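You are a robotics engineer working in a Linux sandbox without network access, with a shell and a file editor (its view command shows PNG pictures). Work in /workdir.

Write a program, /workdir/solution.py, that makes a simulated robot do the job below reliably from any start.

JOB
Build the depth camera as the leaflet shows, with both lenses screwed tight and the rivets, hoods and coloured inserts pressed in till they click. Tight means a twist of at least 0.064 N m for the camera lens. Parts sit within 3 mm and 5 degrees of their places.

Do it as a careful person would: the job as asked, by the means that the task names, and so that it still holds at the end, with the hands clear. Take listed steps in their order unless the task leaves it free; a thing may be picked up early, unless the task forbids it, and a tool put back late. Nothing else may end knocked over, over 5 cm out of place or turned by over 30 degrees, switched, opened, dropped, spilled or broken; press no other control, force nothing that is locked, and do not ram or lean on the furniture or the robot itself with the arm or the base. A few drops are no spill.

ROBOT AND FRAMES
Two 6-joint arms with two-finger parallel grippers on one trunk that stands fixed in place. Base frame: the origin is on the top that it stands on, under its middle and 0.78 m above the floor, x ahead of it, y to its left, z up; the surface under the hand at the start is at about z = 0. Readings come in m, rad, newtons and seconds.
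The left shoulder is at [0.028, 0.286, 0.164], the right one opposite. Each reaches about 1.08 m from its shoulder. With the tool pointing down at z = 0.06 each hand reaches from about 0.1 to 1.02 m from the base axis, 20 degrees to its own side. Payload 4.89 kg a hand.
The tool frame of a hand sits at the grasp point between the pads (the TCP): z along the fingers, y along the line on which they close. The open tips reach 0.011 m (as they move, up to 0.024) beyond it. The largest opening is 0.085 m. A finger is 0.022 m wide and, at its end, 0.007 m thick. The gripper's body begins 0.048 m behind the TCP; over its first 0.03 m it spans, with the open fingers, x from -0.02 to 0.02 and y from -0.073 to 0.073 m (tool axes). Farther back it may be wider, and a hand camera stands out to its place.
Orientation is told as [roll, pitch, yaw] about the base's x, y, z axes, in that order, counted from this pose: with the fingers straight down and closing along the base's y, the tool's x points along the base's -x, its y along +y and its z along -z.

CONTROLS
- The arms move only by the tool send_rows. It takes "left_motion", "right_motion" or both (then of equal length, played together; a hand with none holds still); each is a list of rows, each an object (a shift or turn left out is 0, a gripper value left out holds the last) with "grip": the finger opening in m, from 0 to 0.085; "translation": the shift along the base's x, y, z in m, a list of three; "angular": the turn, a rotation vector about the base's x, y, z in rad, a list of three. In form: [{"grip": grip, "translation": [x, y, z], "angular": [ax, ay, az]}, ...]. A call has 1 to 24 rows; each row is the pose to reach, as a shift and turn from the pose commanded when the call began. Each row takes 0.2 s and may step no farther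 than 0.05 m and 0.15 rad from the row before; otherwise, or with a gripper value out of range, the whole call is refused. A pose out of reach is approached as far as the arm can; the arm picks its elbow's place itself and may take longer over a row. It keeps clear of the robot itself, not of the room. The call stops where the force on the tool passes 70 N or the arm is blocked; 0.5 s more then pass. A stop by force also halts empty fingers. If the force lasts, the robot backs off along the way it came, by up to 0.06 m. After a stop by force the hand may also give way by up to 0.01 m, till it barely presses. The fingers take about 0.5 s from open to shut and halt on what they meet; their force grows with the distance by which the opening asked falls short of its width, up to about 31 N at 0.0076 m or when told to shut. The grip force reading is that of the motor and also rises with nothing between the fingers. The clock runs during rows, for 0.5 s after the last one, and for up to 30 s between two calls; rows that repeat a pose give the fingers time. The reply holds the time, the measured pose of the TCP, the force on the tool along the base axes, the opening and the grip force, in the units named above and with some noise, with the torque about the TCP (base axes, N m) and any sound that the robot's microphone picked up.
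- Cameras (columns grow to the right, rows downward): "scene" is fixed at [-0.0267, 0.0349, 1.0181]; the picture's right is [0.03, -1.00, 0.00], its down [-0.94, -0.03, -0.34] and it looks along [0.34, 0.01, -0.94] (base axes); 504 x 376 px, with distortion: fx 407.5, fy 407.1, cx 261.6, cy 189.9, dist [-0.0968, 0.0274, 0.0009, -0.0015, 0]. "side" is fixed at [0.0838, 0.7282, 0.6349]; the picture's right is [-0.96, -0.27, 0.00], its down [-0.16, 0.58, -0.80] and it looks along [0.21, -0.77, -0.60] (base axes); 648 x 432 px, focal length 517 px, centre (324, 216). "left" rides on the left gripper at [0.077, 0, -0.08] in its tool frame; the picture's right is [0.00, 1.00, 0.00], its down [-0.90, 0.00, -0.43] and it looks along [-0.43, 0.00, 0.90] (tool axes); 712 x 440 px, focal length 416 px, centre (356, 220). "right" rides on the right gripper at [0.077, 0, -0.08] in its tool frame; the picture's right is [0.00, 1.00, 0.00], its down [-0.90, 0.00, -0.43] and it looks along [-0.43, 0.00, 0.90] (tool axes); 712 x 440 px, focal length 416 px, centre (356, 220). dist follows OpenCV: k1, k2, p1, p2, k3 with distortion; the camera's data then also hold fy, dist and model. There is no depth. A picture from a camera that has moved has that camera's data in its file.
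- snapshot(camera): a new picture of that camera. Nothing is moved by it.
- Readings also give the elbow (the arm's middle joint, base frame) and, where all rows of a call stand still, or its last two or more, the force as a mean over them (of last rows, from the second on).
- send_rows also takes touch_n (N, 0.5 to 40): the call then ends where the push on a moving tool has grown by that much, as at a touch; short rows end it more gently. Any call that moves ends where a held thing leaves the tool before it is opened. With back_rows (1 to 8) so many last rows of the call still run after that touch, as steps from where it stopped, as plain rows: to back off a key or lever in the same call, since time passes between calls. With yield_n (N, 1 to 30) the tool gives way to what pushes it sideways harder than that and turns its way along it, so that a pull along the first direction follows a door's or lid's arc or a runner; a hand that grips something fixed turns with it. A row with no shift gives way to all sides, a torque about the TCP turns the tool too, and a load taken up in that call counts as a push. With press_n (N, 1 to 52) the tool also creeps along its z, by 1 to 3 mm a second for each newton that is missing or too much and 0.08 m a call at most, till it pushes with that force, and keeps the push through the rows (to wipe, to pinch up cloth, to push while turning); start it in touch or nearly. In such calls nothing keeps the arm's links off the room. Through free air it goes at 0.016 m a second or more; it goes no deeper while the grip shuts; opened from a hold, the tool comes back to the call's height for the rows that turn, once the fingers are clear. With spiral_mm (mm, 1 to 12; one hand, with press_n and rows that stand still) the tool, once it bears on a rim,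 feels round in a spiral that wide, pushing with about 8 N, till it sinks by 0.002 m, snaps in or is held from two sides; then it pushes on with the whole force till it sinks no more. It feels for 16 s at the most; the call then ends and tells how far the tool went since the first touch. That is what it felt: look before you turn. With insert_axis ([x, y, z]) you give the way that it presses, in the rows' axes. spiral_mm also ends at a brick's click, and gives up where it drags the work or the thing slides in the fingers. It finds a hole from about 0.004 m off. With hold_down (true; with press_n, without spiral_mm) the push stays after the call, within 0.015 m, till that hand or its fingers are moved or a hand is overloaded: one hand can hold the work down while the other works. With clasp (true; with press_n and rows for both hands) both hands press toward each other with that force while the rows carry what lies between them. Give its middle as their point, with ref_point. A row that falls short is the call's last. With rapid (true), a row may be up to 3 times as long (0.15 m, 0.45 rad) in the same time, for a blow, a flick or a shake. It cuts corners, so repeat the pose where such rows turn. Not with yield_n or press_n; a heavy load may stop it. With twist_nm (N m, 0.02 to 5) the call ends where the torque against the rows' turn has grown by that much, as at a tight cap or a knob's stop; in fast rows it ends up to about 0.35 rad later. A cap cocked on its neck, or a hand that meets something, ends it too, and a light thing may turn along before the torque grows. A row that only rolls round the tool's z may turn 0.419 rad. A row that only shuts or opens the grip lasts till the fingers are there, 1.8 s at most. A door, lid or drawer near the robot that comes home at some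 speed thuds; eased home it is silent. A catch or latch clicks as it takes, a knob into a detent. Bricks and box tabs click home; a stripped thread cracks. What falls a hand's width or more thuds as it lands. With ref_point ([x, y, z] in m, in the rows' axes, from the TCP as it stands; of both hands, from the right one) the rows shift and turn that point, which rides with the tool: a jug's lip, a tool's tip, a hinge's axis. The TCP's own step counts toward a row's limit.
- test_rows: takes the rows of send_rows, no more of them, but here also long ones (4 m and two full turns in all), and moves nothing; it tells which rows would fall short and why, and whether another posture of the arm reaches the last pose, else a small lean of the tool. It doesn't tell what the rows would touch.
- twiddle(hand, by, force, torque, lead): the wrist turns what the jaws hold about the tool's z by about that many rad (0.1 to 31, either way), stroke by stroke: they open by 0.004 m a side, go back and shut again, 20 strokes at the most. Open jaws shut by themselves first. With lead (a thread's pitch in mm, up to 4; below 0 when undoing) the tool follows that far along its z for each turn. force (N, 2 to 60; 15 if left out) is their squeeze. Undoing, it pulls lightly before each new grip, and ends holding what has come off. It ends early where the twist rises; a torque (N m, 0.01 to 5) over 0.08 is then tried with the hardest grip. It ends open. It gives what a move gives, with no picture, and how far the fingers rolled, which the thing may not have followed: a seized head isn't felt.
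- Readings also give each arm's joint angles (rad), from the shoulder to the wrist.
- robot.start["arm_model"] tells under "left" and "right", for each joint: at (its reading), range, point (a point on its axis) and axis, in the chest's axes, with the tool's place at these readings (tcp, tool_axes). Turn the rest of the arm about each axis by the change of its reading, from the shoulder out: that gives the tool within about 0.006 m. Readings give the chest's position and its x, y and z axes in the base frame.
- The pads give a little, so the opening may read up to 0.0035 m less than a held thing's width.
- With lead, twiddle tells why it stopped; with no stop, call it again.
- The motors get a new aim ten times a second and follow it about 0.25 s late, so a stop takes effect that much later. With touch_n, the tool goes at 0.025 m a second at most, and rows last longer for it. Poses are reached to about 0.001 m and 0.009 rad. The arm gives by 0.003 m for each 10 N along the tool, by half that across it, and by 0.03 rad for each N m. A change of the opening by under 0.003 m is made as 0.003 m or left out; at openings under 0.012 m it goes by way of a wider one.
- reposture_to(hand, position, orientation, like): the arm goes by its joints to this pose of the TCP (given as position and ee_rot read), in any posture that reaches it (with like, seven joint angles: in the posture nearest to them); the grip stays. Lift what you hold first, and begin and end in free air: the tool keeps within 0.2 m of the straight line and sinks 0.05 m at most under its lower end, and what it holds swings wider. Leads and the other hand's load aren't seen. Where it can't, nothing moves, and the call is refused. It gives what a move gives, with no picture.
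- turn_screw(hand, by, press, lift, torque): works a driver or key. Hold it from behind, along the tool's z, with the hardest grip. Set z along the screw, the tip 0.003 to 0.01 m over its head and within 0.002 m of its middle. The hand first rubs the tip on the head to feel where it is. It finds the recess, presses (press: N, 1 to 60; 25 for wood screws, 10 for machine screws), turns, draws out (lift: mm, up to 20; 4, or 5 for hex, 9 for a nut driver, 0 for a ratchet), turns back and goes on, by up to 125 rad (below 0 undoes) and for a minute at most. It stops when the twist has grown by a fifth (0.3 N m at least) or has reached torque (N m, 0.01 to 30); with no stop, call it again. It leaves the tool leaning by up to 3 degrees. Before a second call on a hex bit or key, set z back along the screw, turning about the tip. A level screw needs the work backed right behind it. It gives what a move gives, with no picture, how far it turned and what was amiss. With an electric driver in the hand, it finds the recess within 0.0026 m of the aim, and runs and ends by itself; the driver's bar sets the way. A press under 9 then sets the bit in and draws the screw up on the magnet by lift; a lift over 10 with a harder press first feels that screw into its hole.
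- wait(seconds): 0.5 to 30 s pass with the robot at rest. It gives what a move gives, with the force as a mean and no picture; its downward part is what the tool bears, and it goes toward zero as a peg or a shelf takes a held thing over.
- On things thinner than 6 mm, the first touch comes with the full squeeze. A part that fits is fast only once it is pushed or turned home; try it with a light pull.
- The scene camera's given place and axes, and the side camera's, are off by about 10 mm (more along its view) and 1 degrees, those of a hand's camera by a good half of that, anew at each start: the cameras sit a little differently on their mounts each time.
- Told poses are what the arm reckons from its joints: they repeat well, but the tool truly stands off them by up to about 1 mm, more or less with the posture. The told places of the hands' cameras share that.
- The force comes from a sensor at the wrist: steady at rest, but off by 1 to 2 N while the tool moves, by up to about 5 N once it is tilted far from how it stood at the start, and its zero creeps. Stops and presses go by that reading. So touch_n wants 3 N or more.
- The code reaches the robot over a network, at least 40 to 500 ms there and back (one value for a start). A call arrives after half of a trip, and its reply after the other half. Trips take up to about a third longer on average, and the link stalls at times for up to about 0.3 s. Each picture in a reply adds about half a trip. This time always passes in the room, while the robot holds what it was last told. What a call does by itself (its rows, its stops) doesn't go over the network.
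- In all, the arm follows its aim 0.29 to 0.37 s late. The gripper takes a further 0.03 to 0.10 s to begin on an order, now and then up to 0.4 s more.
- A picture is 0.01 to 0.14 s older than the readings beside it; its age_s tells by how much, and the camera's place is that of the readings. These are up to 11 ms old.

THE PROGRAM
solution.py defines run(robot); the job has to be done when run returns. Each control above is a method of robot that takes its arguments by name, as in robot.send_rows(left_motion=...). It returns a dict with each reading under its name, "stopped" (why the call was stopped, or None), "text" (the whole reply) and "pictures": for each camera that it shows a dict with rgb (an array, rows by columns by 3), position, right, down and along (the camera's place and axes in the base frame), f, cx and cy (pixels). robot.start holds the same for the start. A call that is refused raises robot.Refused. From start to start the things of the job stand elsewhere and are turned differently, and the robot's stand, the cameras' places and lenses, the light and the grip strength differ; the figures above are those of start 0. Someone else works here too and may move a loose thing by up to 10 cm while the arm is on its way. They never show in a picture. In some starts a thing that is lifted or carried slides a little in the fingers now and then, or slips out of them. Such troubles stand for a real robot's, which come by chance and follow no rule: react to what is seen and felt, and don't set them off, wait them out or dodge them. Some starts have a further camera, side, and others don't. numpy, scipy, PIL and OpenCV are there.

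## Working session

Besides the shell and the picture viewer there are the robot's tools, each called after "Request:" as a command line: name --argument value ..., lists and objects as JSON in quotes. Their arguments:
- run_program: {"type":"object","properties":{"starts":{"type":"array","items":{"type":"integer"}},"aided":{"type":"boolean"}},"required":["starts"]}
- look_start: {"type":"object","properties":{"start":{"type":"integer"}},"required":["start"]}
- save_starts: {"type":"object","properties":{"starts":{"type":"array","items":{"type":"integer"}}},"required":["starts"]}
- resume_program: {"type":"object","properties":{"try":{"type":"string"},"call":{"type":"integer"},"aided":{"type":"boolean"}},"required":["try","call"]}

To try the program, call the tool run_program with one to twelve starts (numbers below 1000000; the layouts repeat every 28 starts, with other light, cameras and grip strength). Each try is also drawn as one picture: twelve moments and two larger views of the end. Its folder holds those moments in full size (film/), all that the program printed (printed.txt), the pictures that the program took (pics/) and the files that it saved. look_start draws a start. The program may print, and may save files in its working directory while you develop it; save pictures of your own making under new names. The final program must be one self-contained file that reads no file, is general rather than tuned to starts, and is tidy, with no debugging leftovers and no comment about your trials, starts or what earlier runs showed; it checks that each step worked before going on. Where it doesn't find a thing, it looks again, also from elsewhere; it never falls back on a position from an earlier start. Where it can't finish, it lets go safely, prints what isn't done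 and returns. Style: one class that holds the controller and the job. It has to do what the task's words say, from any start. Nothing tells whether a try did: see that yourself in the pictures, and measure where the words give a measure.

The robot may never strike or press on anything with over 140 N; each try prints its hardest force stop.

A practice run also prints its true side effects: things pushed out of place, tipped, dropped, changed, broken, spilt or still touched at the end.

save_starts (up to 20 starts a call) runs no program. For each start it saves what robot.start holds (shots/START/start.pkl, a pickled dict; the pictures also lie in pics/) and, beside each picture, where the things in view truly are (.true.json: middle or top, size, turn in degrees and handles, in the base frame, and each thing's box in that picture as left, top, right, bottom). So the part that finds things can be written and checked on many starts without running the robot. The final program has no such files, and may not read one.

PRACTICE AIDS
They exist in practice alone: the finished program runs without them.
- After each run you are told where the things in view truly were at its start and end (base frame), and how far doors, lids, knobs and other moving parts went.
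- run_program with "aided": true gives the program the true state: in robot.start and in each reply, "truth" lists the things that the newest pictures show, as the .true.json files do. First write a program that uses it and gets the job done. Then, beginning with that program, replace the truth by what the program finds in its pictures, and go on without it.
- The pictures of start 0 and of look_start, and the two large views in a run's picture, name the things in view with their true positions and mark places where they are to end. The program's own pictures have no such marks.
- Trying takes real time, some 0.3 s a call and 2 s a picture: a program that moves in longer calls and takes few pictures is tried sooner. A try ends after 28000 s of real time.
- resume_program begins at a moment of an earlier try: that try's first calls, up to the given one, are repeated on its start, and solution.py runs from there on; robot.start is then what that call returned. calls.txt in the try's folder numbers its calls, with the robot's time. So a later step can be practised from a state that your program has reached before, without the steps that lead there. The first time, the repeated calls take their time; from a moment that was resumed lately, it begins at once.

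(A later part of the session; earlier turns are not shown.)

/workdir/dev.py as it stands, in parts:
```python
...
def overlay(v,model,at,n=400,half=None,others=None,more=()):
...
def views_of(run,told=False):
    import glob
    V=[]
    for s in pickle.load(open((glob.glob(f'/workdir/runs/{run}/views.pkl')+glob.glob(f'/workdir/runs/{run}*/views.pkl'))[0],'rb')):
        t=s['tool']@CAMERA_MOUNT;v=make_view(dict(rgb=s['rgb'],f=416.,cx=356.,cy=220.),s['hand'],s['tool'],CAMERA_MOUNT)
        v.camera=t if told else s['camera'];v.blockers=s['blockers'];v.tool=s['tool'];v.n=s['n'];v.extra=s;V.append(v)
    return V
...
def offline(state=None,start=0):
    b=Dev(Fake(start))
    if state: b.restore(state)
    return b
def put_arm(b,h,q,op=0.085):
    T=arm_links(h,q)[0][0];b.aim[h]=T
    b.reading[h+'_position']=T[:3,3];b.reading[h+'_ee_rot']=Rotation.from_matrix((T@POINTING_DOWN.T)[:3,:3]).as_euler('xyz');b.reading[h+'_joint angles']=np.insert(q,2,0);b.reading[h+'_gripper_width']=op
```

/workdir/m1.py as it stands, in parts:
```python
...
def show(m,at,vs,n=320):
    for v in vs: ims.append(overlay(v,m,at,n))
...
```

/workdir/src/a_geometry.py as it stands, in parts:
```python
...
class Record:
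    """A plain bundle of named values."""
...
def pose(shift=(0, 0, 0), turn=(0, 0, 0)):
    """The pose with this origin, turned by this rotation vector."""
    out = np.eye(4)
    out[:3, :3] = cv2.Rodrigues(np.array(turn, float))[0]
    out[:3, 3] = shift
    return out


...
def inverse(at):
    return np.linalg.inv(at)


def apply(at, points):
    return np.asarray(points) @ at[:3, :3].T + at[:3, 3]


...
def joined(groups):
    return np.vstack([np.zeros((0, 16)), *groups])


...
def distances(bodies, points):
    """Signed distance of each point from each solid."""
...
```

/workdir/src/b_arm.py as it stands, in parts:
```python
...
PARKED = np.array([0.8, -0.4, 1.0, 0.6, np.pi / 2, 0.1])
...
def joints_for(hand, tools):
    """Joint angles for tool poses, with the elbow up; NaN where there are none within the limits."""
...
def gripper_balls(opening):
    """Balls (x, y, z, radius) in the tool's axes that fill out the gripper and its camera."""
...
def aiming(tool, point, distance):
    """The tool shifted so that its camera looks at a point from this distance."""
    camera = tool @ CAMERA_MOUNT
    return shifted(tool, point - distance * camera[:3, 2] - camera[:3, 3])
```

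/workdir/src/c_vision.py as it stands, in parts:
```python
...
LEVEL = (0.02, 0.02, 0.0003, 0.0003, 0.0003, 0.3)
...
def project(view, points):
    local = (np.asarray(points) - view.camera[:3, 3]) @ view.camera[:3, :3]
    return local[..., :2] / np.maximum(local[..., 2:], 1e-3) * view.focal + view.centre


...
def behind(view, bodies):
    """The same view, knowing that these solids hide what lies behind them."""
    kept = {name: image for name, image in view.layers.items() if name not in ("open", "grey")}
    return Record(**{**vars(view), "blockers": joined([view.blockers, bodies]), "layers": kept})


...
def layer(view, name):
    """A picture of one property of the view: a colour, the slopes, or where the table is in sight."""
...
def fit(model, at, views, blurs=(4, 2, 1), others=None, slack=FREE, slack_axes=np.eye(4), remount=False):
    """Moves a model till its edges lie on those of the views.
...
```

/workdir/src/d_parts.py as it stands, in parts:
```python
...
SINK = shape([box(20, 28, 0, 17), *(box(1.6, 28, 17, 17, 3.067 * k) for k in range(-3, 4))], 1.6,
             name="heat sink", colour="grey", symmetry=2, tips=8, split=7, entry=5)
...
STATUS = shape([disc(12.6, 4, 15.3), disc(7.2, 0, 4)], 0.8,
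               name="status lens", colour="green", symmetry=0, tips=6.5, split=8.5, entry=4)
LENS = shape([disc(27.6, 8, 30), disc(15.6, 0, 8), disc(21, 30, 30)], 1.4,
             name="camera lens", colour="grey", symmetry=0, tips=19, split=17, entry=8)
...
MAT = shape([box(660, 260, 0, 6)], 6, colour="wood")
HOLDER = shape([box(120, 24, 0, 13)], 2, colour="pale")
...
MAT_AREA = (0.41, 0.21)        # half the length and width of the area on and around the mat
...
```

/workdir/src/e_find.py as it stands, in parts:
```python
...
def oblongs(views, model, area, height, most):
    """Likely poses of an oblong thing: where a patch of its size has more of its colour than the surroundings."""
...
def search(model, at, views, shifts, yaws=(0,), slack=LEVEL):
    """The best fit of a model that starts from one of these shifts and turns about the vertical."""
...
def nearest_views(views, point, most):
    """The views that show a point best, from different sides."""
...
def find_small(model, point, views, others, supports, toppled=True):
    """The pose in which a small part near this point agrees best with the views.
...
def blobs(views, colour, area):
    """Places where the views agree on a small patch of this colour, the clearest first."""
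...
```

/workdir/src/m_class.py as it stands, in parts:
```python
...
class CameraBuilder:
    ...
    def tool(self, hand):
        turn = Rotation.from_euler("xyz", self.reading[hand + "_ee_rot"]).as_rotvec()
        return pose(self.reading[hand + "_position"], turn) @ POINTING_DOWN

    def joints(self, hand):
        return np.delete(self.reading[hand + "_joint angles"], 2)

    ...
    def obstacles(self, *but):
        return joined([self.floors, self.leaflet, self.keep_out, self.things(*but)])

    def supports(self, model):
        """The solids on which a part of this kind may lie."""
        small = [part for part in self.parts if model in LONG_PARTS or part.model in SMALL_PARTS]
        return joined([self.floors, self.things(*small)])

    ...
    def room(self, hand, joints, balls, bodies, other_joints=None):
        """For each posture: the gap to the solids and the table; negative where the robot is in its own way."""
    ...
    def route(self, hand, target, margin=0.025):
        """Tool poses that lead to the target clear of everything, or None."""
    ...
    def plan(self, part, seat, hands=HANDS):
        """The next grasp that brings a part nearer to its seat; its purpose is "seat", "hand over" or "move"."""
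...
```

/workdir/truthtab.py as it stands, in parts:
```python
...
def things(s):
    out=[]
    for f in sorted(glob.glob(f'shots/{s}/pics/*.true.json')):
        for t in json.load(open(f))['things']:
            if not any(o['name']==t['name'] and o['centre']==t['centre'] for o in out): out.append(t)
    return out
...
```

```bash
cd /workdir && cat runs/038_start12/log.txt runs/038_start17/log.txt; cat src/c_vision.py; cat mont.py
```

```text
21 40   mount l [3.2 1.  9.2] [-0.  -0.6  0.1] share 0.85 err[-0.1 -0.1 -0. ] tilt 0/0
32 64   mount r [ 0.  -1.5  2.5] [ 0.1 -0.3 -0.4] share 0.75 err[ 1.4  0.4 -0. ] tilt 0/0
54 117 prepared, lost []
54 117 == checkpoint 0
20 40   mount l [-4.1  6.5  3.6] [-0.3  0.  -0.2] share 0.83 err[-0.4  0.1 -0. ] tilt 0/0
32 64   mount r [ 6.2 -0.2 -8.3] [-0.7 -0.2  0.6] share 0.76 err[-0.  -0.4  0. ] tilt 0/0
51 98 prepared, lost []
51 98 == checkpoint 0

# ---------------------------------------------------------------- pictures

FREE = (0.02, 0.02, 0.02, 0.3, 0.3, 0.3)             # slack of a fit: shifts in m, turns in rad
LEVEL = (0.02, 0.02, 0.0003, 0.0003, 0.0003, 0.3)
NEARLY_LEVEL = (0.02, 0.02, 0.0005, 0.0005, 0.0005, 0.3)
IN_PADS = (0.0003, 0.0005, 0.004, 0.01, 0.1, 0.01)   # in the tool's axes: as a part can slide between the fingers
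IN_SEAT = (0.001, 0.001, 0.004, 0.01, 0.01, 0.02)
WOOD = np.array([0.1, 0.0, -0.17])                   # the mat's tint under neutral light
HUES = {"red": (-25, 18, 0.18), "orange": (18, 61, 0.26), "yellow": (65, 105, 0.42),     # from, to, least depth
        "green": (125, 190, 0.12), "blue": (195, 255, 0.09)}


def make_view(picture, hand, tool, mount):
    """A hand camera's picture, prepared for edge search."""
    rgb = picture["rgb"]
    tone = cv2.GaussianBlur(np.log(rgb.astype(np.float32) + 25), (0, 0), 0.8)
    slope = np.linalg.norm(np.diff(tone[::4], axis=1), axis=2)
    return Record(hand=hand, rgb=rgb, tone=tone, tool=tool, camera=tool @ mount, focal=picture["f"],
                  centre=np.array([picture["cx"], picture["cy"]]) - 0.5, blockers=joined([]),
                  grain=max(0.012, 2.5 * np.median(slope)), cast=np.zeros(3), mat=None, layers={})


def project(view, points):
    local = (np.asarray(points) - view.camera[:3, 3]) @ view.camera[:3, :3]
    return local[..., :2] / np.maximum(local[..., 2:], 1e-3) * view.focal + view.centre


def rays(view, pixels):
    flat = (np.asarray(pixels, float) - view.centre) / view.focal
    return np.concatenate([flat, np.ones_like(flat[..., :1])], -1) @ view.camera[:3, :3].T


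def on_level(view, pixels, height):
    """Where the rays through these pixels meet a level plane."""
    ray, eye = rays(view, pixels), view.camera[:3, 3]
    return eye + ray * ((height - eye[2]) / np.minimum(ray[..., 2:], -1e-3))


def inside(view, pixels, border=3):
    rows, columns = view.rgb.shape[:2]
    return ((pixels >= border) & (pixels < [columns - border, rows - border])).all(-1)


def sample(image, pixels):
    """The image at a two-dimensional array of pixel positions."""
    return cv2.remap(image, pixels.astype(np.float32), None, cv2.INTER_LINEAR, borderMode=cv2.BORDER_REPLICATE)


def behind(view, bodies):
    """The same view, knowing that these solids hide what lies behind them."""
    kept = {name: image for name, image in view.layers.items() if name not in ("open", "grey")}
    return Record(**{**vars(view), "blockers": joined([view.blockers, bodies]), "layers": kept})


def unlike_ground(view):
    """How much each pixel differs from the bare mat or table around it."""
    rows, columns = view.tone.shape[:2]
    pixels = np.dstack(np.meshgrid(np.arange(columns), np.arange(rows)))
    beyond = (np.abs(apply(inverse(view.mat), on_level(view, pixels, MAT.height))[..., :2]) - MAT.size[:2] / 2).max(2)
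    tone = np.dstack([view.tone[..., 1], 2 * (view.tone[..., 0] - view.tone[..., 2])])
    change = np.zeros((rows, columns))
    for region, own in ((beyond < -0.002, beyond < 0), (beyond > 0.006, beyond >= 0)):
        weight = bare = np.float32(region * layer(view, "open"))[::8, ::8]
        for _ in range(4):
            sums = cv2.GaussianBlur(np.dstack([tone[::8, ::8] * weight[..., None], weight]), (0, 0), 5)
            ground = sums[..., :2] / (sums[..., 2:] + 1e-9)
            weight = bare / (1 + (np.abs(tone[::8, ::8] - ground).sum(2) / 0.15) ** 4)
        change += own * np.abs(tone - cv2.resize(ground, (columns, rows))).sum(2)
    return np.clip((change - 0.2) / 0.25, 0, 1)


def layer(view, name):
    """A picture of one property of the view: a colour, the slopes, or where the table is in sight."""
    if name in view.layers:
        return view.layers[name]
    red, green, blue = np.moveaxis(view.tone - view.cast, 2, 0)
    rows, columns = green.shape
    if name in HUES:
        low, high, depth = HUES[name]
        hue = np.degrees(np.arctan2(green - blue, red - green))
        image = ((hue - low) % 360 < high - low) & (np.hypot(green - blue, red - green) > depth)
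        image &= np.hypot(green - blue + WOOD[2], red - green - WOOD[0]) > 0.15
    elif name == "wood":
        warmth = cv2.blur(red - blue, (5, 5))
        image = np.clip((warmth - np.median(warmth) - 0.02) / 0.07, 0, 1) * (green > np.median(green))
    elif name == "pale":
        image = np.clip(1.5 - np.hypot(red - green, blue - green) / 0.09, 0, 1) * (green > np.median(green) - 0.15)
    elif name == "grey":
        image = unlike_ground(view)
    elif name == "slopes":
        across, down = (cv2.Sobel(view.tone, cv2.CV_32F, 1 - k, k) / 8 for k in (0, 1))
        image = np.dstack([(across * across).sum(2), (across * down).sum(2), (down * down).sum(2)])
    else:
        grid = np.dstack(np.meshgrid(np.arange(4, columns, 8), np.arange(4, rows, 8)))
        covered = hidden(view.blockers, on_level(view, grid.reshape(-1, 2), 0.012), view.camera[:3, 3])
        image = cv2.resize(cv2.erode(np.uint8(~covered.reshape(grid.shape[:2])), None), (columns, rows))
    view.layers[name] = np.float32(image)
    return view.layers[name]


def in_sight(view, points):
    """1 for each point of a two-dimensional array that is in the picture and not behind a blocker, else 0."""
    pixels = project(view, points)
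    return inside(view, pixels) * sample(layer(view, "open"), pixels)


def coverage(views, name, points):
    """The mean of a layer at these points over the views that show them, and the number of those views."""
    weights = [in_sight(view, points) for view in views]
    total = sum(weight * sample(layer(view, name), project(view, points)) for view, weight in zip(views, weights))
    return total / (sum(weights) + 1e-6), sum(weights)


def outline(model, at, view, others=None):
    """The model's edge points that a view shows (in the part's axes), their pixels and normals."""
    eye = view.camera[:3, 3]
    local_eye = apply(inverse(at), eye)
    points, tangents, owners = [model.points], [model.tangents], [model.owners]
    for owner, piece in enumerate(model.pieces):
        toward = (local_eye - piece[:3]) * [1, 1, 0]
        far = np.linalg.norm(toward)
        if piece[6] and piece[5] > MM and far > 1.5 * piece[3]:
            count = max(2, int(2 * piece[5] / model.spacing))
            levels = ((np.arange(count) + 0.5) / count * 2 - 1)[:, None] * piece[5] * UP
            for side in (-1, 1):
                rim = heading(np.arctan2(toward[1], toward[0]) + side * np.arccos(piece[3] / far))
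                points.append(piece[:3] + piece[3] * rim + levels)
                tangents.append(np.tile(UP, (count, 1)))
                owners.append(np.full(count, owner))
    points, tangents, owners = np.vstack(points), np.vstack(tangents), np.concatenate(owners)
    world = apply(at, points)
    pixels = project(view, world)
    along = project(view, world + tangents @ at[:3, :3].T * 1e-5) - pixels
    lengths = np.linalg.norm(along, axis=1) * 1e5 * np.linalg.norm(world - eye, axis=1) / view.focal
    bodies = joined([view.blockers] + ([] if others is None else [others]))
    if len(bodies):
        line = apply(at, model.middle) + np.linspace(0, 1, 25)[:, None] * (eye - apply(at, model.middle))
        bodies = bodies[distances(bodies, line).min(0) < model.radius + 0.012]
    keep = np.flatnonzero(inside(view, pixels) & (lengths > 0.25))
    keep = keep[~hidden(joined([solids(model.pieces, at), bodies]), world[keep], eye)]
    return Record(points=points[keep], pixels=pixels[keep], normals=unit(along[keep])[:, ::-1] * [1, -1],
                  lengths=np.minimum(lengths[keep], 1), owners=owners[keep])


def edge_scores(model, at, views, shifts):
    """For each shift of a model: how much of its outline then lies on edges that run the right way."""
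    total = np.zeros(len(shifts))
    for view in views:
        edge = outline(model, at, view)
        if len(edge.points):
            pixels = project(view, apply(at, edge.points) + shifts[:, None])
            xx, xy, yy = np.moveaxis(sample(layer(view, "slopes"), pixels), 2, 0)
            x, y = edge.normals.T
            across = np.maximum(xx * x * x + 2 * xy * x * y + yy * y * y, 0)
            strength = np.maximum(np.sqrt(across) - 1.2 * np.sqrt(np.maximum(xx + yy - across, 0)), 0)
            total += (strength / (strength + 1.5 * view.grain) - 0.25) * inside(view, pixels) @ edge.lengths
    return total * model.spacing / MM


def edge_peaks(view, pixels, normals, reach):
    """Along each normal: where the picture has edges that run the right way, and how clear they are."""
    steps = np.arange(-reach - 2, reach + 3.0)
    line = pixels[:, None] + steps[:, None] * normals[:, None]
    side = (normals[:, ::-1] * [1, -1])[:, None]
    a, b, c = (sample(view.tone, line + k * side) for k in (-1.2, 0, 1.2))
    mean = (a + b + c) / 3
    across = np.linalg.norm(mean[:, 2:] - mean[:, :-2], axis=2) / 2
    lengthwise = np.linalg.norm(c - a, axis=2)[:, 2:-2] / 2.4
    before, here, after = across[:, :-2], across[:, 1:-1], across[:, 2:]
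    offsets = steps[2:-2] + np.clip((after - before) / (2 * (2 * here - before - after) + 1e-9), -0.5, 0.5)
    strength = np.maximum(here - 1.2 * lengthwise, 0)
    clear = strength ** 2 / (strength ** 2 + view.grain ** 2) * ((here > before) & (here >= after))
    return offsets, clear * np.minimum(1, 0.25 + 2.5 * here / (here.max(1, keepdims=True) + 1e-9))


def edge_slopes(view, world, normals, pivot):
    """How far edge points move along their normals as they shift, and turn about a pivot."""
    axes = view.camera[:3, :3]
    local = (world - view.camera[:3, 3]) @ axes
    depth = local[:, 2:]
    shift = np.hstack([normals, -(normals * local[:, :2]).sum(1, keepdims=True) / depth]) * view.focal / depth @ axes.T
    return np.hstack([shift, np.cross(world - pivot, shift)])


def match_edges(offsets, clear, moved, blur):
    """The likely distance from each model point to its edge, and the trust in it."""
    gaps = offsets - moved[:, None]
    weights = clear * np.exp(-0.5 * (gaps / blur) ** 2)
    total = weights.sum(1)
    return (weights * gaps).sum(1) / (total + 1e-9), total / (total + 0.15)


def fit(model, at, views, blurs=(4, 2, 1), others=None, slack=FREE, slack_axes=np.eye(4), remount=False):
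    """Moves a model till its edges lie on those of the views.

    slack is how far the part may be shifted and turned from the given pose, in the axes of slack_axes.
    With remount, the camera that took all the views is moved on its mount as well.
    The result tells the pose, the share of its edges that were found, and a merit that grows with their length.
    """
    expected, axes = at, np.eye(12)
    axes[:6, :6] = np.kron(np.eye(2), slack_axes[:3, :3])
    mount_slack = np.repeat((0.01, 0.01) if remount else (1e-7, 1e-7), 3)
    stiffness = axes @ np.diag(1 / np.square([*slack, *mount_slack])) @ axes.T
    for blur in blurs:
        pivot = apply(at, model.middle)
        slopes, peaks, lengths = [], [], []
        for view in views:
            edge = outline(model, at, view, others)
            if len(edge.points):
                world = apply(at, edge.points)
                of_camera = edge_slopes(view, world, edge.normals, view.camera[:3, 3])
                slopes.append(np.hstack([edge_slopes(view, world, edge.normals, pivot),
                                         -of_camera @ np.kron(np.eye(2), view.camera[:3, :3])]))
                peaks.append(edge_peaks(view, edge.pixels, edge.normals, int(2.5 * blur + 1)))
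                lengths.append(edge.lengths)
        if not slopes:
            return Record(model=model, at=at, share=0.0, merit=0.0)
        slopes, lengths = np.vstack(slopes), np.concatenate(lengths)
        offsets, clear = (np.vstack(column) for column in zip(*peaks))
        off = np.concatenate([pivot - apply(expected, model.middle), turn_between(expected, at), np.zeros(6)])
        step = np.zeros(12)
        for width in blur * np.array([1, 1, 0.85, 0.85, 0.7, 0.7]):
            gaps, trust = match_edges(offsets, clear, slopes @ step, width)
            weighted = slopes.T * trust * lengths / (4 * width ** 2)
            step += np.linalg.solve(weighted @ slopes + stiffness, weighted @ gaps - stiffness @ (off + step))
        at = pose(pivot + step[:3], step[3:6]) @ shifted(at, -pivot)
        for view in views if remount else ():
            view.camera = view.camera @ pose(step[6:9], step[9:])
    hits = (clear * np.exp(-0.5 * (offsets - (slopes @ step)[:, None]) ** 2)).max(1)
    share, seen = np.average(hits, weights=lengths), lengths.sum() * model.spacing / MM
    return Record(model=model, at=at, share=share, merit=(share - 0.35) * np.sqrt(seen))
import sys,cv2,numpy as np
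def mont(ims,cols,out,scale=1,labels=None):
    ims=[cv2.resize(i,None,fx=scale,fy=scale,interpolation=cv2.INTER_CUBIC if scale>1 else cv2.INTER_AREA) if scale!=1 else i.copy() for i in ims]
    h=max(i.shape[0] for i in ims);w=max(i.shape[1] for i in ims)
    rows=(len(ims)+cols-1)//cols
    M=np.zeros((rows*h,cols*w,3),np.uint8)
    for k,i in enumerate(ims):
        if labels: cv2.putText(i,str(labels[k]),(4,14),0,0.5,(0,255,255),1)
        M[k//cols*h:k//cols*h+i.shape[0],k%cols*w:k%cols*w+i.shape[1]]=i
    cv2.imwrite(out,M)
```

```bash
cd /workdir && cat > t.py <<'E'
from dev import *
b=offline('038_start12/state_0.pkl');V=views_of('038_start12')
for v in V: v.cast=v.extra['cast'];v.mat=b.mat
for p in b.parts: print(p.model.name,p.lost,p.at is not None and show(p.at))
print(b.floors[:,:6]*1e3)
pt=np.array([0.284,-0.397,0.012])
nv=nearest_views(V[2:],pt,6)
ims=[overlay(v,STATUS,pose((0.284,-0.397,0.006-0.000)),200,30) for v in nv]
b2=offline('038_start17/state_0.pkl');V2=views_of('038_start17')
for v in V2: v.cast=v.extra['cast'];v.mat=b2.mat
p=b2.parts[5];print(show(p.at),p.flat, apply(inverse(b2.mat),[0.202,0.269,0.011])*1e3)
nv2=nearest_views(V2[2:],p.at[:3,3],6)
ims2=[overlay(v,SINK,p.at,200) for v in nv2]
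while len(ims)<6: ims.append(ims[0]*0)
while len(ims2)<6: ims2.append(ims[0]*0)
cv2.imwrite('view/a.png',np.vstack([np.hstack(ims),np.hstack(ims2)]))
for v in nv:
    c=project(v,pt);x,y=c.astype(int);print(v.rgb[y,x],v.tone[y,x],layer(v,'green')[y-3:y+4,x-3:x+4].mean(),v.cast)
E
python t.py
```

```text
camera back False [ 263.32 -145.52    6.33] z[-0.0, 0.0, 1.0] yaw-86.7
circuit board False [407.38 -16.59  14.  ] z[-0.001, 0.0, 1.0] yaw-86.6
image sensor False [297.61 135.47   6.24] z[0.0, -0.0, 1.0] yaw3.1
image sensor False [ 248.38 -315.08    4.23] z[0.0, -0.0, 1.0] yaw68.3
dot projector False [271.22  -8.45   5.16] z[0.0, -0.0, 1.0] yaw0.0
heat sink False [332.27 -37.97   5.71] z[-0.0, -0.0, 1.0] yaw54.7
camera cover False [ 348.56 -183.48    5.63] z[0.0, -0.0, 1.0] yaw-87.2
push rivet False [ 455.67 -455.22   29.82] z[0.0, -0.0, -1.0] yaw-0.0
push rivet False [ 392.51 -463.82    8.39] z[-0.441, -0.897, -0.035] yaw74.9
projector window False [348.93 221.44  -0.34] z[0.0, 0.0, 1.0] yaw-160.5
status lens False [ 286.86 -405.07   11.41] z[-0.23, 0.973, -0.035] yaw-102.4
camera lens False [ 446.08 -308.93    5.11] z[0.0, 0.0, 1.0] yaw-134.2
camera lens False [ 208.09 -381.96    5.26] z[-0.0, -0.0, 1.0] yaw-0.1
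lens hood False [ 433.08 -224.73    6.03] z[0.0, -0.0, 1.0] yaw-0.0
lens hood False [237.09 142.94   5.85] z[-0.0, 0.0, 1.0] yaw-0.0
[[ 323.41 -141.76    1.99  330.    130.      3.  ]
 [ 403.99   40.31    9.99    5.     30.      4.  ]
 [ 410.78  -73.49   10.01    5.     30.      4.  ]
 [ 252.59 -391.76   12.46   60.     12.      6.5 ]]
[203.89 268.98   3.04] z[-0.377, -0.051, 0.925] yaw8.2 False [-287.15 -139.9    11.37]
[148 214 158] [5.08 5.46 5.16] 1.0 [-0.01  0.   -0.01]
[ 86 178 107] [4.49 5.21 4.72] 1.0 [-0.01  0.   -0.01]
[ 15 117  50] [3.7  4.94 4.3 ] 1.0 [-0.01  0.   -0.01]
[ 28 117  54] [3.98 4.93 4.34] 1.0 [-0.01  0.   -0.01]
[180 230 190] [5.21 5.49 5.28] 1.0 [-0.01  0.   -0.01]
```

View /workdir/view/a.png

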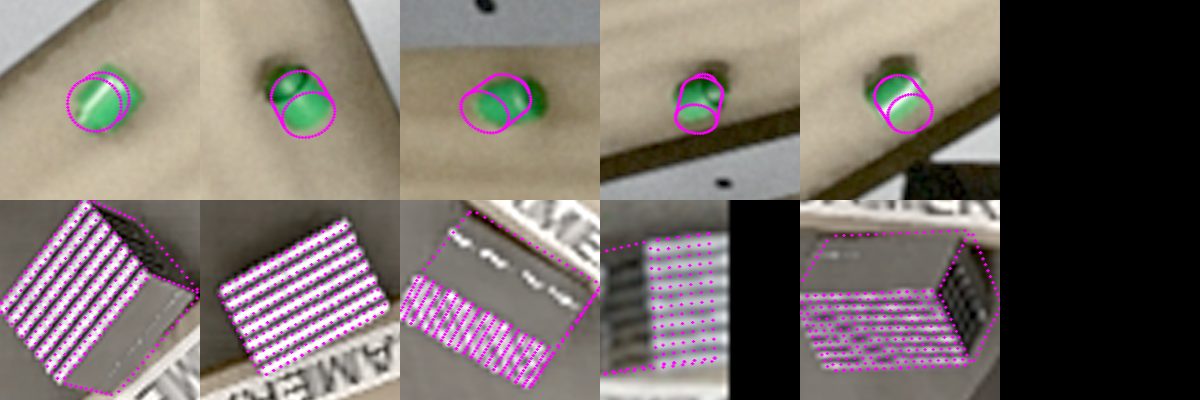

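```bash
cd /workdir && cat > t.py <<'E'
from dev import *
b=offline('037_start12/state_10.pkl')
for p in b.parts: print(p.model.name,p.lost,p.at is not None and show(p.at))
print(b.floors[:,:6]*1e3);print(b.floors[-1]); 
b=offline('038_start12/state_0.pkl');print(b.floors[-1]);V=views_of('038_start12')
for v in V: v.cast=v.extra['cast'];v.mat=b.mat
V=V[2:]
area=Record(at=b.mat,half=MAT_AREA)
for at in oblongs(V,HOLDER,area,MAT.height,6):
    f=fit(HOLDER, at, nearest_views(V, at[:3, 3], 6), (6, 4, 2, 1), slack=LEVEL);print(show(f.at),f.share,f.merit)
known=joined([b.floors[1:],b.things(b.parts[10])])
print(blobs([behind(v,known) for v in V],'green',area))
f=find_small(STATUS,np.array([0.284,-0.397,0.013]),V,known,b.supports(STATUS));print(show(f.at),f.share,f.merit,distances(known,apply(f.at,[STATUS.middle])).min())
b=offline('037_start17/state_5.pkl');print(show(b.parts[5].at),b.parts[5].flat)
E
python t.py; head -5 runs/037_start12/log.txt
```

```text
camera back False [ 232.16 -160.78    5.81] z[0.0, -0.001, 1.0] yaw90.6
circuit board False [ 232.16 -160.8    26.81] z[0.0, -0.001, 1.0] yaw90.6
image sensor False [ 231.62 -108.8    29.85] z[0.0, -0.001, 1.0] yaw-89.4
image sensor False [ 232.71 -212.8    29.77] z[0.0, -0.001, 1.0] yaw90.6
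dot projector False [ 232.33 -176.8    29.79] z[0.0, -0.001, 1.0] yaw-89.4
heat sink False [ 232.   -144.8    29.82] z[0.0, -0.001, 1.0] yaw-89.4
camera cover False [ 232.16 -160.79   23.81] z[0.0, -0.001, 1.0] yaw90.6
push rivet False [231.27 -74.81  39.87] z[0.0, -0.001, 1.0] yaw-149.4
push rivet False [ 233.07 -246.8    39.74] z[0.0, -0.001, 1.0] yaw0.6
projector window False [ 232.34 -176.81   48.79] z[0.0, -0.001, 1.0] yaw135.6
status lens True False
camera lens False [ 445.96 -308.9     5.01] z[0.0, -0.0, 1.0] yaw0.0
camera lens False [ 208.67 -381.96    5.68] z[-0.0, -0.0, 1.0] yaw-0.1
lens hood False [237.4  142.87   5.63] z[-0.0, -0.0, 1.0] yaw-0.0
lens hood False [ 432.27 -225.37    5.69] z[-0.0, -0.0, 1.0] yaw-0.0
[[ 323.44 -141.98    2.15  330.    130.      3.  ]
 [ 403.68   40.29   10.01    5.     30.      4.  ]
 [ 410.73  -73.49    9.99    5.     30.      4.  ]
 [ 253.15 -392.56   12.74   60.     12.      6.5 ]]
[ 0.25 -0.39  0.01  0.06  0.01  0.01  0.    0.06  1.    0.   -1.    0.06 -0.   -0.   -0.    1.  ]
[ 0.25 -0.39  0.01  0.06  0.01  0.01  0.    0.06  1.    0.   -1.    0.06 -0.   -0.   -0.    1.  ]
[ 252.49 -391.66    6.36] z[0.0, -0.0, 1.0] yaw-86.6 0.7355828751577393 15.975156779750996
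[ 252.59 -391.77    5.96] z[0.0, -0.0, 1.0] yaw-86.6 0.7026110143598087 16.027844842974773
[ 251.21 -367.48    6.21] z[0.0, -0.0, 1.0] yaw-86.7 0.5504439719998144 9.042779136953177
[ 254.78 -185.04    7.09] z[0.0, -0.0, 1.0] yaw-87.2 0.2957156437041981 -2.6098589706585797
[ 254.72 -185.1     7.07] z[0.0, -0.0, 1.0] yaw-87.4 0.2921857543923295 -2.778599832561289
[ 283.51 -186.34    5.05] z[0.0, -0.0, 1.0] yaw-87.5 0.2665924553449499 -4.078776008329156
[array([ 0.29, -0.4 ,  0.01])]
[ 286.94 -405.04   11.41] z[-0.239, 0.97, -0.035] yaw-104.8 0.4446924209622349 2.0157735530476817 0.020124959594474367
[199.27 268.86   0.48] z[0.0, 0.0, 1.0] yaw10.3 True
21 42   mount l [4.1 1.5 9.2] [ 0.1 -0.7  0.4] share 0.84 err[ 0.1 -0.  -0. ] tilt 0/0
32 66   mount r [-0.1 -1.7  2.5] [ 0.1 -0.3 -0.5] share 0.76 err[1.2 0.4 0. ] tilt 0/0
54 120 prepared, lost ['status lens']
54 120 == checkpoint 0
62 165   inspect r camera back flat share 0.72 moved [ 1.1  0.8 -0.7] err[ 1.   0.3 -0. ] tilt 0/0
```

```bash
cd /workdir && cat runs/03[5-7]*/log.txt | grep " inspect " | python -c "
import sys,re,collections
D=collections.defaultdict(list)
for l in sys.stdin:
    m=re.search(r'inspect . (.*?) (flat|TILTED) share ([\d.]+).*?(tilt (\d+)/(\d+))?$',l)
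    if m: D[m[1]].append((float(m[3]),m[5],m[6]))
for k,v in D.items():
    v.sort();print(k,len(v),[(a,b,c) for a,b,c in v[:7]],'med',v[len(v)//2][0])
    print('   tilt wrong',[(a,b,c) for a,b,c in v if b and min(abs(int(b)-int(c)),abs(180-int(b)-int(c)))>6])
"; grep -h "SETBACK" runs/03[5-7]*/log.txt | cut -d' ' -f6- | sort | uniq -c | sort -rn; grep -B2 -A8 "not where it was" runs/037_start4/log.txt | cut -c1-170
```

```text
camera back 22 [(0.64, '0', '0'), (0.64, '4', '4'), (0.65, '12', '9'), (0.65, '4', '4'), (0.66, '1', '1'), (0.67, '1', '1'), (0.68, '4', '3')] med 0.7
   tilt wrong []
circuit board 24 [(0.69, '0', '0'), (0.7, '0', '0'), (0.73, '0', '0'), (0.73, '0', '0'), (0.75, '0', '0'), (0.76, '0', '0'), (0.77, '0', '0')] med 0.8
   tilt wrong []
image sensor 49 [(0.13, '0', '0'), (0.59, '0', '0'), (0.6, '0', '0'), (0.61, '0', '0'), (0.62, '0', '0'), (0.63, '0', '0'), (0.64, '0', '0')] med 0.76
   tilt wrong []
dot projector 26 [(0.7, '90', '90'), (0.71, '90', '90'), (0.73, '90', '90'), (0.74, '90', '90'), (0.75, '0', '0'), (0.75, '90', '90'), (0.75, '90', '90')] med 0.81
   tilt wrong []
heat sink 26 [(0.54, '0', '26'), (0.56, '0', '25'), (0.57, '0', '21'), (0.61, '0', '23'), (0.62, '0', '0'), (0.63, '0', '0'), (0.65, '0', '0')] med 0.8
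   tilt wrong [(0.54, '0', '26'), (0.56, '0', '25'), (0.57, '0', '21'), (0.61, '0', '23')]
camera cover 18 [(0.71, '0', '0'), (0.73, '0', '0'), (0.75, '0', '0'), (0.76, '0', '0'), (0.77, '0', '0'), (0.78, '0', '0'), (0.81, '0', '0')] med 0.82
   tilt wrong []
push rivet 43 [(0.03, '92', '92'), (0.07, '180', '180'), (0.07, '4', '180'), (0.28, '180', '180'), (0.54, '92', '93'), (0.56, '180', '180'), (0.59, '180', '180')] med 0.73
   tilt wrong []
projector window 22 [(0.29, '92', '92'), (0.62, '92', '92'), (0.68, '0', '0'), (0.69, '0', '0'), (0.69, '92', '92'), (0.71, '0', '0'), (0.72, '0', '0')] med 0.76
   tilt wrong []
status lens 24 [(0.55, '92', '92'), (0.59, '92', '92'), (0.61, '92', '92'), (0.61, '92', '92'), (0.62, '92', '92'), (0.62, '92', '92'), (0.62, '92', '92')] med 0.65
   tilt wrong [(0.69, '71', '92')]
camera lens 38 [(0.53, '90', '90'), (0.54, '90', '90'), (0.55, '0', '0'), (0.56, '0', '0'), (0.56, '0', '0'), (0.58, '0', '0'), (0.58, '0', '0')] med 0.66
   tilt wrong []
lens hood 37 [(0.68, '0', '0'), (0.75, '0', '0'), (0.75, '0', '0'), (0.78, '17', '17'), (0.81, '0', '0'), (0.82, '0', '0'), (0.83, '0', '0')] med 0.88
   tilt wrong []
      5 no clear way for the left hand
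      4 the status lens is nowhere to be seen
      4 the push rivet is not where it was
      4 no good grip on the camera cover
      3 the heat sink does not sit in its place
      3 the circuit board is not in the fingers
      3 no good grip on the circuit board
      2 the projector window is not in the fingers
      1 the push rivet is not in the fingers
      1 the projector window is not where it was
      1 the lens hood is not in the fingers
      1 the image sensor is not where it was
      1 the image sensor is not in the fingers
      1 the heat sink does not go in
      1 the fingers met something on their way to the dot projector
      1 the circuit board does not sit in its place
      1 the circuit board does not go in
279 607 == checkpoint 7
284 619   inspect r push rivet flat share 0.07 moved [0. 0. 0.] err[34.5 59.2 -0.4] tilt 180/180
284 619 !! SETBACK 7 the push rivet is not where it was
286 624   look for push rivet
298 658   found [ 356.6 -130.5   30.4] z[0.0, -0.0, -1.0] yaw0.0 err[ 0.6 -0.5 -0.7] tilt 180/180 lost []
305 676   inspect r push rivet flat share 0.73 moved [0.5 0.3 0.7] err[ 1.4  0.7 -0. ] tilt 180/180
305 676   take move r cost 0.9 lean 0.00 open 16/30
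312 698      cmd r {'touch_n': 4} [373.1 -63.9  34.7] F [ 0.2 -0.1  1.5] Mz 0.0  15  ;  
314 701   set down push rivet [372.4 -64.4  30.3] z[-0.0, -0.0, -1.0] yaw0.0
321 712   inspect r push rivet flat share 0.77 moved [0.4 0.2 1.1] err[ 1.  -0.3  0.4] tilt 180/180
321 712   take hand over r cost 0.5 lean 0.55 open 5/19
--
435 955 == checkpoint 9
443 971   inspect l projector window flat share 0.29 moved [0. 0. 0.] err[-0.1 -0.4 -0.2] tilt 92/92
443 971 !! SETBACK 9 the projector window is not where it was
445 977   look for projector window
455 998   found [363.8 318.1   9.4] z[0.006, 0.999, -0.035] yaw-102.0 err[-0.1 -0.2  0.1] tilt 92/92 lost []
462 1012   inspect l projector window flat share 0.69 moved [ 0.1 -0.  -0.6] err[-0.1 -0.2 -0.4] tilt 92/92
462 1012   take move l cost -0.5 lean 0.03 open 18/32
469 1035      cmd l {'touch_n': 4} [354.4 187.7  34.8] F [-0.3  0.5  0.8] Mz -0.03  17  ;  
471 1038   set down projector window [344.4 187.7  15.3] z[0.999, -0.031, -0.035] yaw167.5
478 1048   inspect l projector window flat share 0.62 moved [-0.1  1.5 -0.4] err[ 0.  -0.  -0.4] tilt 92/92
478 1048   take hand over l cost 0.4 lean 0.04 open 18/32
```

```bash
cd /workdir && sed -n 630,640p runs/037_start1/calls.txt | cut -c1-300; cat src/b_arm.py; cat ed.py
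```

```text
630 1197.6 s send_rows
631 1202.5 s send_rows
632 1203.5 s send_rows
633 1208.6 s send_rows
634 1208.8 s snapshot
635 1211.2 s send_rows
636 1211.4 s snapshot
637 1213.4 s send_rows
638 1213.6 s snapshot
639 1217.6 s send_rows
640 1219.6 s send_rows

# ---------------------------------------------------------------- the arms

SHOULDER = np.array([0.06, -0.42, 0.164])       # of the right arm; the left one is its mirror image
UPPER_ARM, FOREARM, WRIST_SIDE, WRIST_OUT, WRIST_TO_TCP = 0.425, 0.392, 0.134, 0.1, 0.242
JOINT_LOW = np.array([-2.9, -1.6, 0.2, -1.05, 0.3, -2.98])
JOINT_HIGH = np.array([2.9, 1.9, 2.74, 4.65, 2.84, 2.98])
PARKED = np.array([0.8, -0.4, 1.0, 0.6, np.pi / 2, 0.1])
MIRROR = {"right": np.array([1.0, 1, 1]), "left": np.array([1.0, -1, 1])}
CAMERA_MOUNT = frame((0.077, 0, -0.08), np.array([0.0, 1, 0]), np.array([-0.43, 0, 0.9028]))
POINTING_DOWN = pose(turn=(0, np.pi, 0))
PAD_HALF_WIDTH = 0.011
GIVE = np.array([0.15, 0.15, 0.3]) * MM         # for each newton on a tool that points down
TRUNK = joined([solids([disc(104, 0, 45), box(190, 64, 45, 118, -18)], pose()),
                solids([disc(44, 0, 900)], pose((0.022, 0, 0.1), (0, -0.2, 0)))])


def tool_down(place, yaw=0.0, lean=0.0):
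    """The tool at a place, pointing down; lean turns it about the line on which the fingers close."""
    return pose(place, yaw * UP) @ pose(turn=(0, lean, 0)) @ POINTING_DOWN


def tip_reach(opening):
    """How far the fingertips reach beyond the TCP."""
    return np.sqrt(0.0572 ** 2 - (opening / 2 - 0.0055) ** 2) - 0.0327


def joints_for(hand, tools):
    """Joint angles for tool poses, with the elbow up; NaN where there are none within the limits."""
    tools = np.reshape(tools, (-1, 4, 4))
    x, z, place = (tools[:, :3, k] * MIRROR[hand] for k in (0, 2, 3))
    wrist = place - WRIST_TO_TCP * z - SHOULDER
    with np.errstate(invalid="ignore"):
        swing = np.arctan2(wrist[:, 1], wrist[:, 0]) - np.arcsin(WRIST_SIDE / np.hypot(wrist[:, 0], wrist[:, 1]))
        ahead = np.column_stack([np.cos(swing), np.sin(swing), 0 * swing])
        side = np.cross(UP, ahead)
        out = unit(np.cross(z, side))
        wrist = wrist - WRIST_OUT * out
        far, high = (wrist * ahead).sum(1), wrist[:, 2]
        elbow = np.arccos((far ** 2 + high ** 2 - UPPER_ARM ** 2 - FOREARM ** 2) / (2 * UPPER_ARM * FOREARM))
        lift = np.arctan2(far, high) - np.arctan2(FOREARM * np.sin(elbow), UPPER_ARM + FOREARM * np.cos(elbow))
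        joints = np.column_stack([swing, lift, elbow, lift + elbow + np.arctan2(out[:, 2], (out * ahead).sum(1)),
                                  np.arccos((z * side).sum(1)),
                                  np.arctan2((x * np.cross(out, z)).sum(1), -(x * out).sum(1))])
        joints[~((joints > JOINT_LOW) & (joints < JOINT_HIGH)).all(1)] = np.nan
    return joints


def arm_links(hand, joints):
    """The tool poses at these joint angles, and the links as (start, end, radius, number of balls)."""
    swing, lift, elbow, nod, sway, roll = np.reshape(joints, (-1, 6)).T[..., None]
    ahead = np.hstack([np.cos(swing), np.sin(swing), 0 * swing])
    side = np.cross(UP, ahead)
    out = np.cos(lift + elbow - nod) * ahead - np.sin(lift + elbow - nod) * UP
    z = np.sin(sway) * np.cross(side, out) + np.cos(sway) * side
    x = np.sin(roll) * np.cross(out, z) - np.cos(roll) * out
    shoulder = SHOULDER + 0 * side
    bend = shoulder + UPPER_ARM * (np.sin(lift) * ahead + np.cos(lift) * UP)
    wrist = bend + FOREARM * (np.sin(lift + elbow) * ahead + np.cos(lift + elbow) * UP)
    palm = wrist + WRIST_SIDE * side + WRIST_OUT * out
    links = [(shoulder - 0.15 * UP, shoulder + 0.02 * UP, 0.066, 5),
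             (shoulder + 0.05 * side, shoulder + 0.158 * side, 0.06, 4),
             (shoulder + 0.138 * side, bend + 0.138 * side, 0.052, 12),
             (bend + 0.027 * side, bend + 0.147 * side, 0.056, 4),
             (bend + 0.007 * side, wrist + 0.007 * side, 0.04, 13),
             (wrist - 0.013 * side, wrist + 0.127 * side, 0.042, 5),
             (wrist + WRIST_SIDE * side, palm, 0.042, 4),
             (palm - 0.02 * z, palm + 0.11 * z, 0.042, 5)]
    flip = MIRROR[hand]
    tools = np.tile(np.eye(4), (len(z), 1, 1))
    tools[:, :3] = np.stack([x * flip, np.cross(z * flip, x * flip), z * flip, (palm + WRIST_TO_TCP * z) * flip], 2)
    return tools, [(start * flip, end * flip, radius, count) for start, end, radius, count in links]


def gripper_balls(opening):
    """Balls (x, y, z, radius) in the tool's axes that fill out the gripper and its camera."""
    tip, half = tip_reach(opening) / MM, opening / 2 / MM
    finger = [(x, half + y, tip, 0) for x in (-11, -4, 4, 11) for y in (0, 7)]
    finger += [(x, half + 6, tip - back, 6) for x in (-5.5, 5.5) for back in (9, 20, 32)]
    finger += [(0, half + 14, tip - 53, 17), (0, 49 + half / 4, -63, 18), (0, 45 + half / 4, -82, 18), (0, 22, -74, 27)]
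    body = [(0, 0, -112, 40), (80, 0, -98, 25), (52, 0, -116, 12), (-42, 0, -102, 27)]
    return np.array(finger + [(x, -y, z, r) for x, y, z, r in finger] + body) * MM


def gripper_solids(tool, opening):
    tip, half = tip_reach(opening) / MM, opening / 2 / MM
    pieces = [box(40, 84, -103, -48), disc(76, -260, -103), box(34, 36, -115, -82, 80), box(20, 40, -121, -83, -47)]
    for side in (-1, 1):
        pieces += [box(22, 7, tip - 38, tip, 0, side * (half + 3.5)), box(16, 6, tip - 40, tip - 6, 0, side * (half + 10)),
                   box(34, 30, -60, tip - 40, 0, side * (half + 17)), box(32, 36, -92, -40, 0, side * (49 + half / 4))]
    return solids(pieces, tool)


def arm_solids(hand, joints, opening):
    tools, links = arm_links(hand, joints)
    rods = [solids([disc(2 * radius / MM, -20, np.linalg.norm(end - start) / MM + 20)], frame(start[0], np.ones(3), (end - start)[0]))
            for start, end, radius, _ in links[:-1]]
    return joined([*rods, gripper_solids(tools[0], opening)])


def arm_balls(hand, joints, gripper):
    """The centres, radii and link numbers of balls that fill out the arm and its gripper."""
    tools, links = arm_links(hand, joints)
    centres = [start[:, None] + np.linspace(0, 1, count)[:, None] * (end - start)[:, None]
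               for start, end, _, count in links]
    centres.append(gripper[:, :3] @ tools[:, :3, :3].transpose(0, 2, 1) + tools[:, None, :3, 3])
    counts = [link[3] for link in links]
    radii = np.concatenate([np.repeat([link[2] for link in links], counts), gripper[:, 3]])
    return np.concatenate(centres, 1), radii, np.repeat(np.arange(9), counts + [len(gripper)])


def ball_gaps(centres, radii, other_centres, other_radii):
    """The narrowest gap between two sets of balls, for each posture."""
    squares = ((centres ** 2).sum(-1)[..., None] + (other_centres ** 2).sum(-1)[..., None, :]
               - 2 * centres @ np.swapaxes(other_centres, -1, -2))
    return (np.sqrt(np.maximum(squares, 0)) - radii[:, None] - other_radii).min((-1, -2))


def straight(start, end, step=0.04, turn_step=0.12):
    """Poses on the straight way from start to end."""
    count = int(max(np.linalg.norm(end[:3, 3] - start[:3, 3]) / step,
                    np.linalg.norm(turn_between(start, end)) / turn_step)) + 1
    return [blend(start, end, (k + 1) / count) for k in range(count)]


def sweep(hand, start, end, step=0.04, turn_step=0.12):
    """Tool poses on the way from one posture to another along which all joints turn evenly."""
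    shares = np.linspace(0, 1, 41)
    tools = arm_links(hand, start + shares[:, None] * (end - start))[0]
    turns = (Rotation.from_matrix(tools[1:, :3, :3]) * Rotation.from_matrix(tools[:-1, :3, :3]).inv()).magnitude()
    effort = np.maximum(np.linalg.norm(np.diff(tools[:, :3, 3], axis=0), axis=1) / step, turns / turn_step)
    effort = np.concatenate([[0], np.cumsum(np.maximum(effort, np.abs(end - start).max() / 40 / 0.16) + 1e-9)])
    shares = np.interp(np.linspace(0, effort[-1], int(effort[-1]) + 2)[1:], effort, shares)
    return list(arm_links(hand, start + shares[:, None] * (end - start))[0])


def aiming(tool, point, distance):
    """The tool shifted so that its camera looks at a point from this distance."""
    camera = tool @ CAMERA_MOUNT
    return shifted(tool, point - distance * camera[:3, 2] - camera[:3, 3])
def edit(f,*pairs):
    s=open(f).read()
    for p in pairs:
        if len(p)==3:
            i=s.index(p[0]);j=s.index(p[1],i);s=s[:i]+p[2]+s[j:];continue
        a,b=p
        assert s.count(a)==1,(f,s.count(a),a)
        s=s.replace(a,b)
    open(f,'w').write(s)
```

```bash
cd /workdir && cat > t.py <<'E'
from dev import *
b=offline('037_start1/state_12.pkl',1)
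put_arm(b,'right',PARKED);put_arm(b,'left',PARKED)
seat=b.seats[12];part=[p for p in b.parts if p.model is LENS and not p.seat][0]
for hs in (['left'],['right']):
    g=b.plan(part,seat,hs);print(hs,g and (g.purpose,g.cost,show(g.tool),joints_for(g.hand,g.tool)))
g=b.plan(part,seat);h=g.hand
v=aiming(g.tool,apply(part.at,LENS.middle),0.16);put_arm(b,h,joints_for(h,v)[0])
g=b.plan(part,seat,[h]);t=g.tool@pose((0,0,-0.045))
for op in (0.085,g.opening): print(op,b.room(h,[b.joints(h),joints_for(h,t)[0]],gripper_balls(op),b.obstacles()))
print(b.route(h,t) is not None)
put_arm(b,h,b.joints(h),g.opening);print(b.route(h,t) is not None)
for d in (0,0.1,0.15,0.2):
  for q in (0.7,0.8,0.9):
    P=PARKED.copy();P[0]=q
    print(q,b.room(h,joints_for(h,t),gripper_balls(0.085),b.obstacles(),P),end=' ')
E
python t.py
```

```text
['left'] ('seat', np.float64(2.9544832852830583), '[ 170.39 -323.08   48.16] z[0.0, 0.0, -1.0] yaw90.1', array([[ 1.24,  0.76,  1.3 ,  2.05,  1.57, -0.32]]))
['right'] ('seat', np.float64(5.841540546941454), '[ 172.47 -319.46   50.56] z[-0.194, -0.338, -0.921] yaw60.1', array([[ 0.27, -0.52,  2.72,  1.91,  1.85,  2.4 ]]))
0.085 [-1. -1.]
0.041600000000000005 [-1.    0.04]
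False
True
0.7 [-1.] 0.8 [-1.] 0.9 [-1.] 0.7 [-1.] 0.8 [-1.] 0.9 [-1.] 0.7 [-1.] 0.8 [-1.] 0.9 [-1.] 0.7 [-1.] 0.8 [-1.] 0.9 [-1.] 
```

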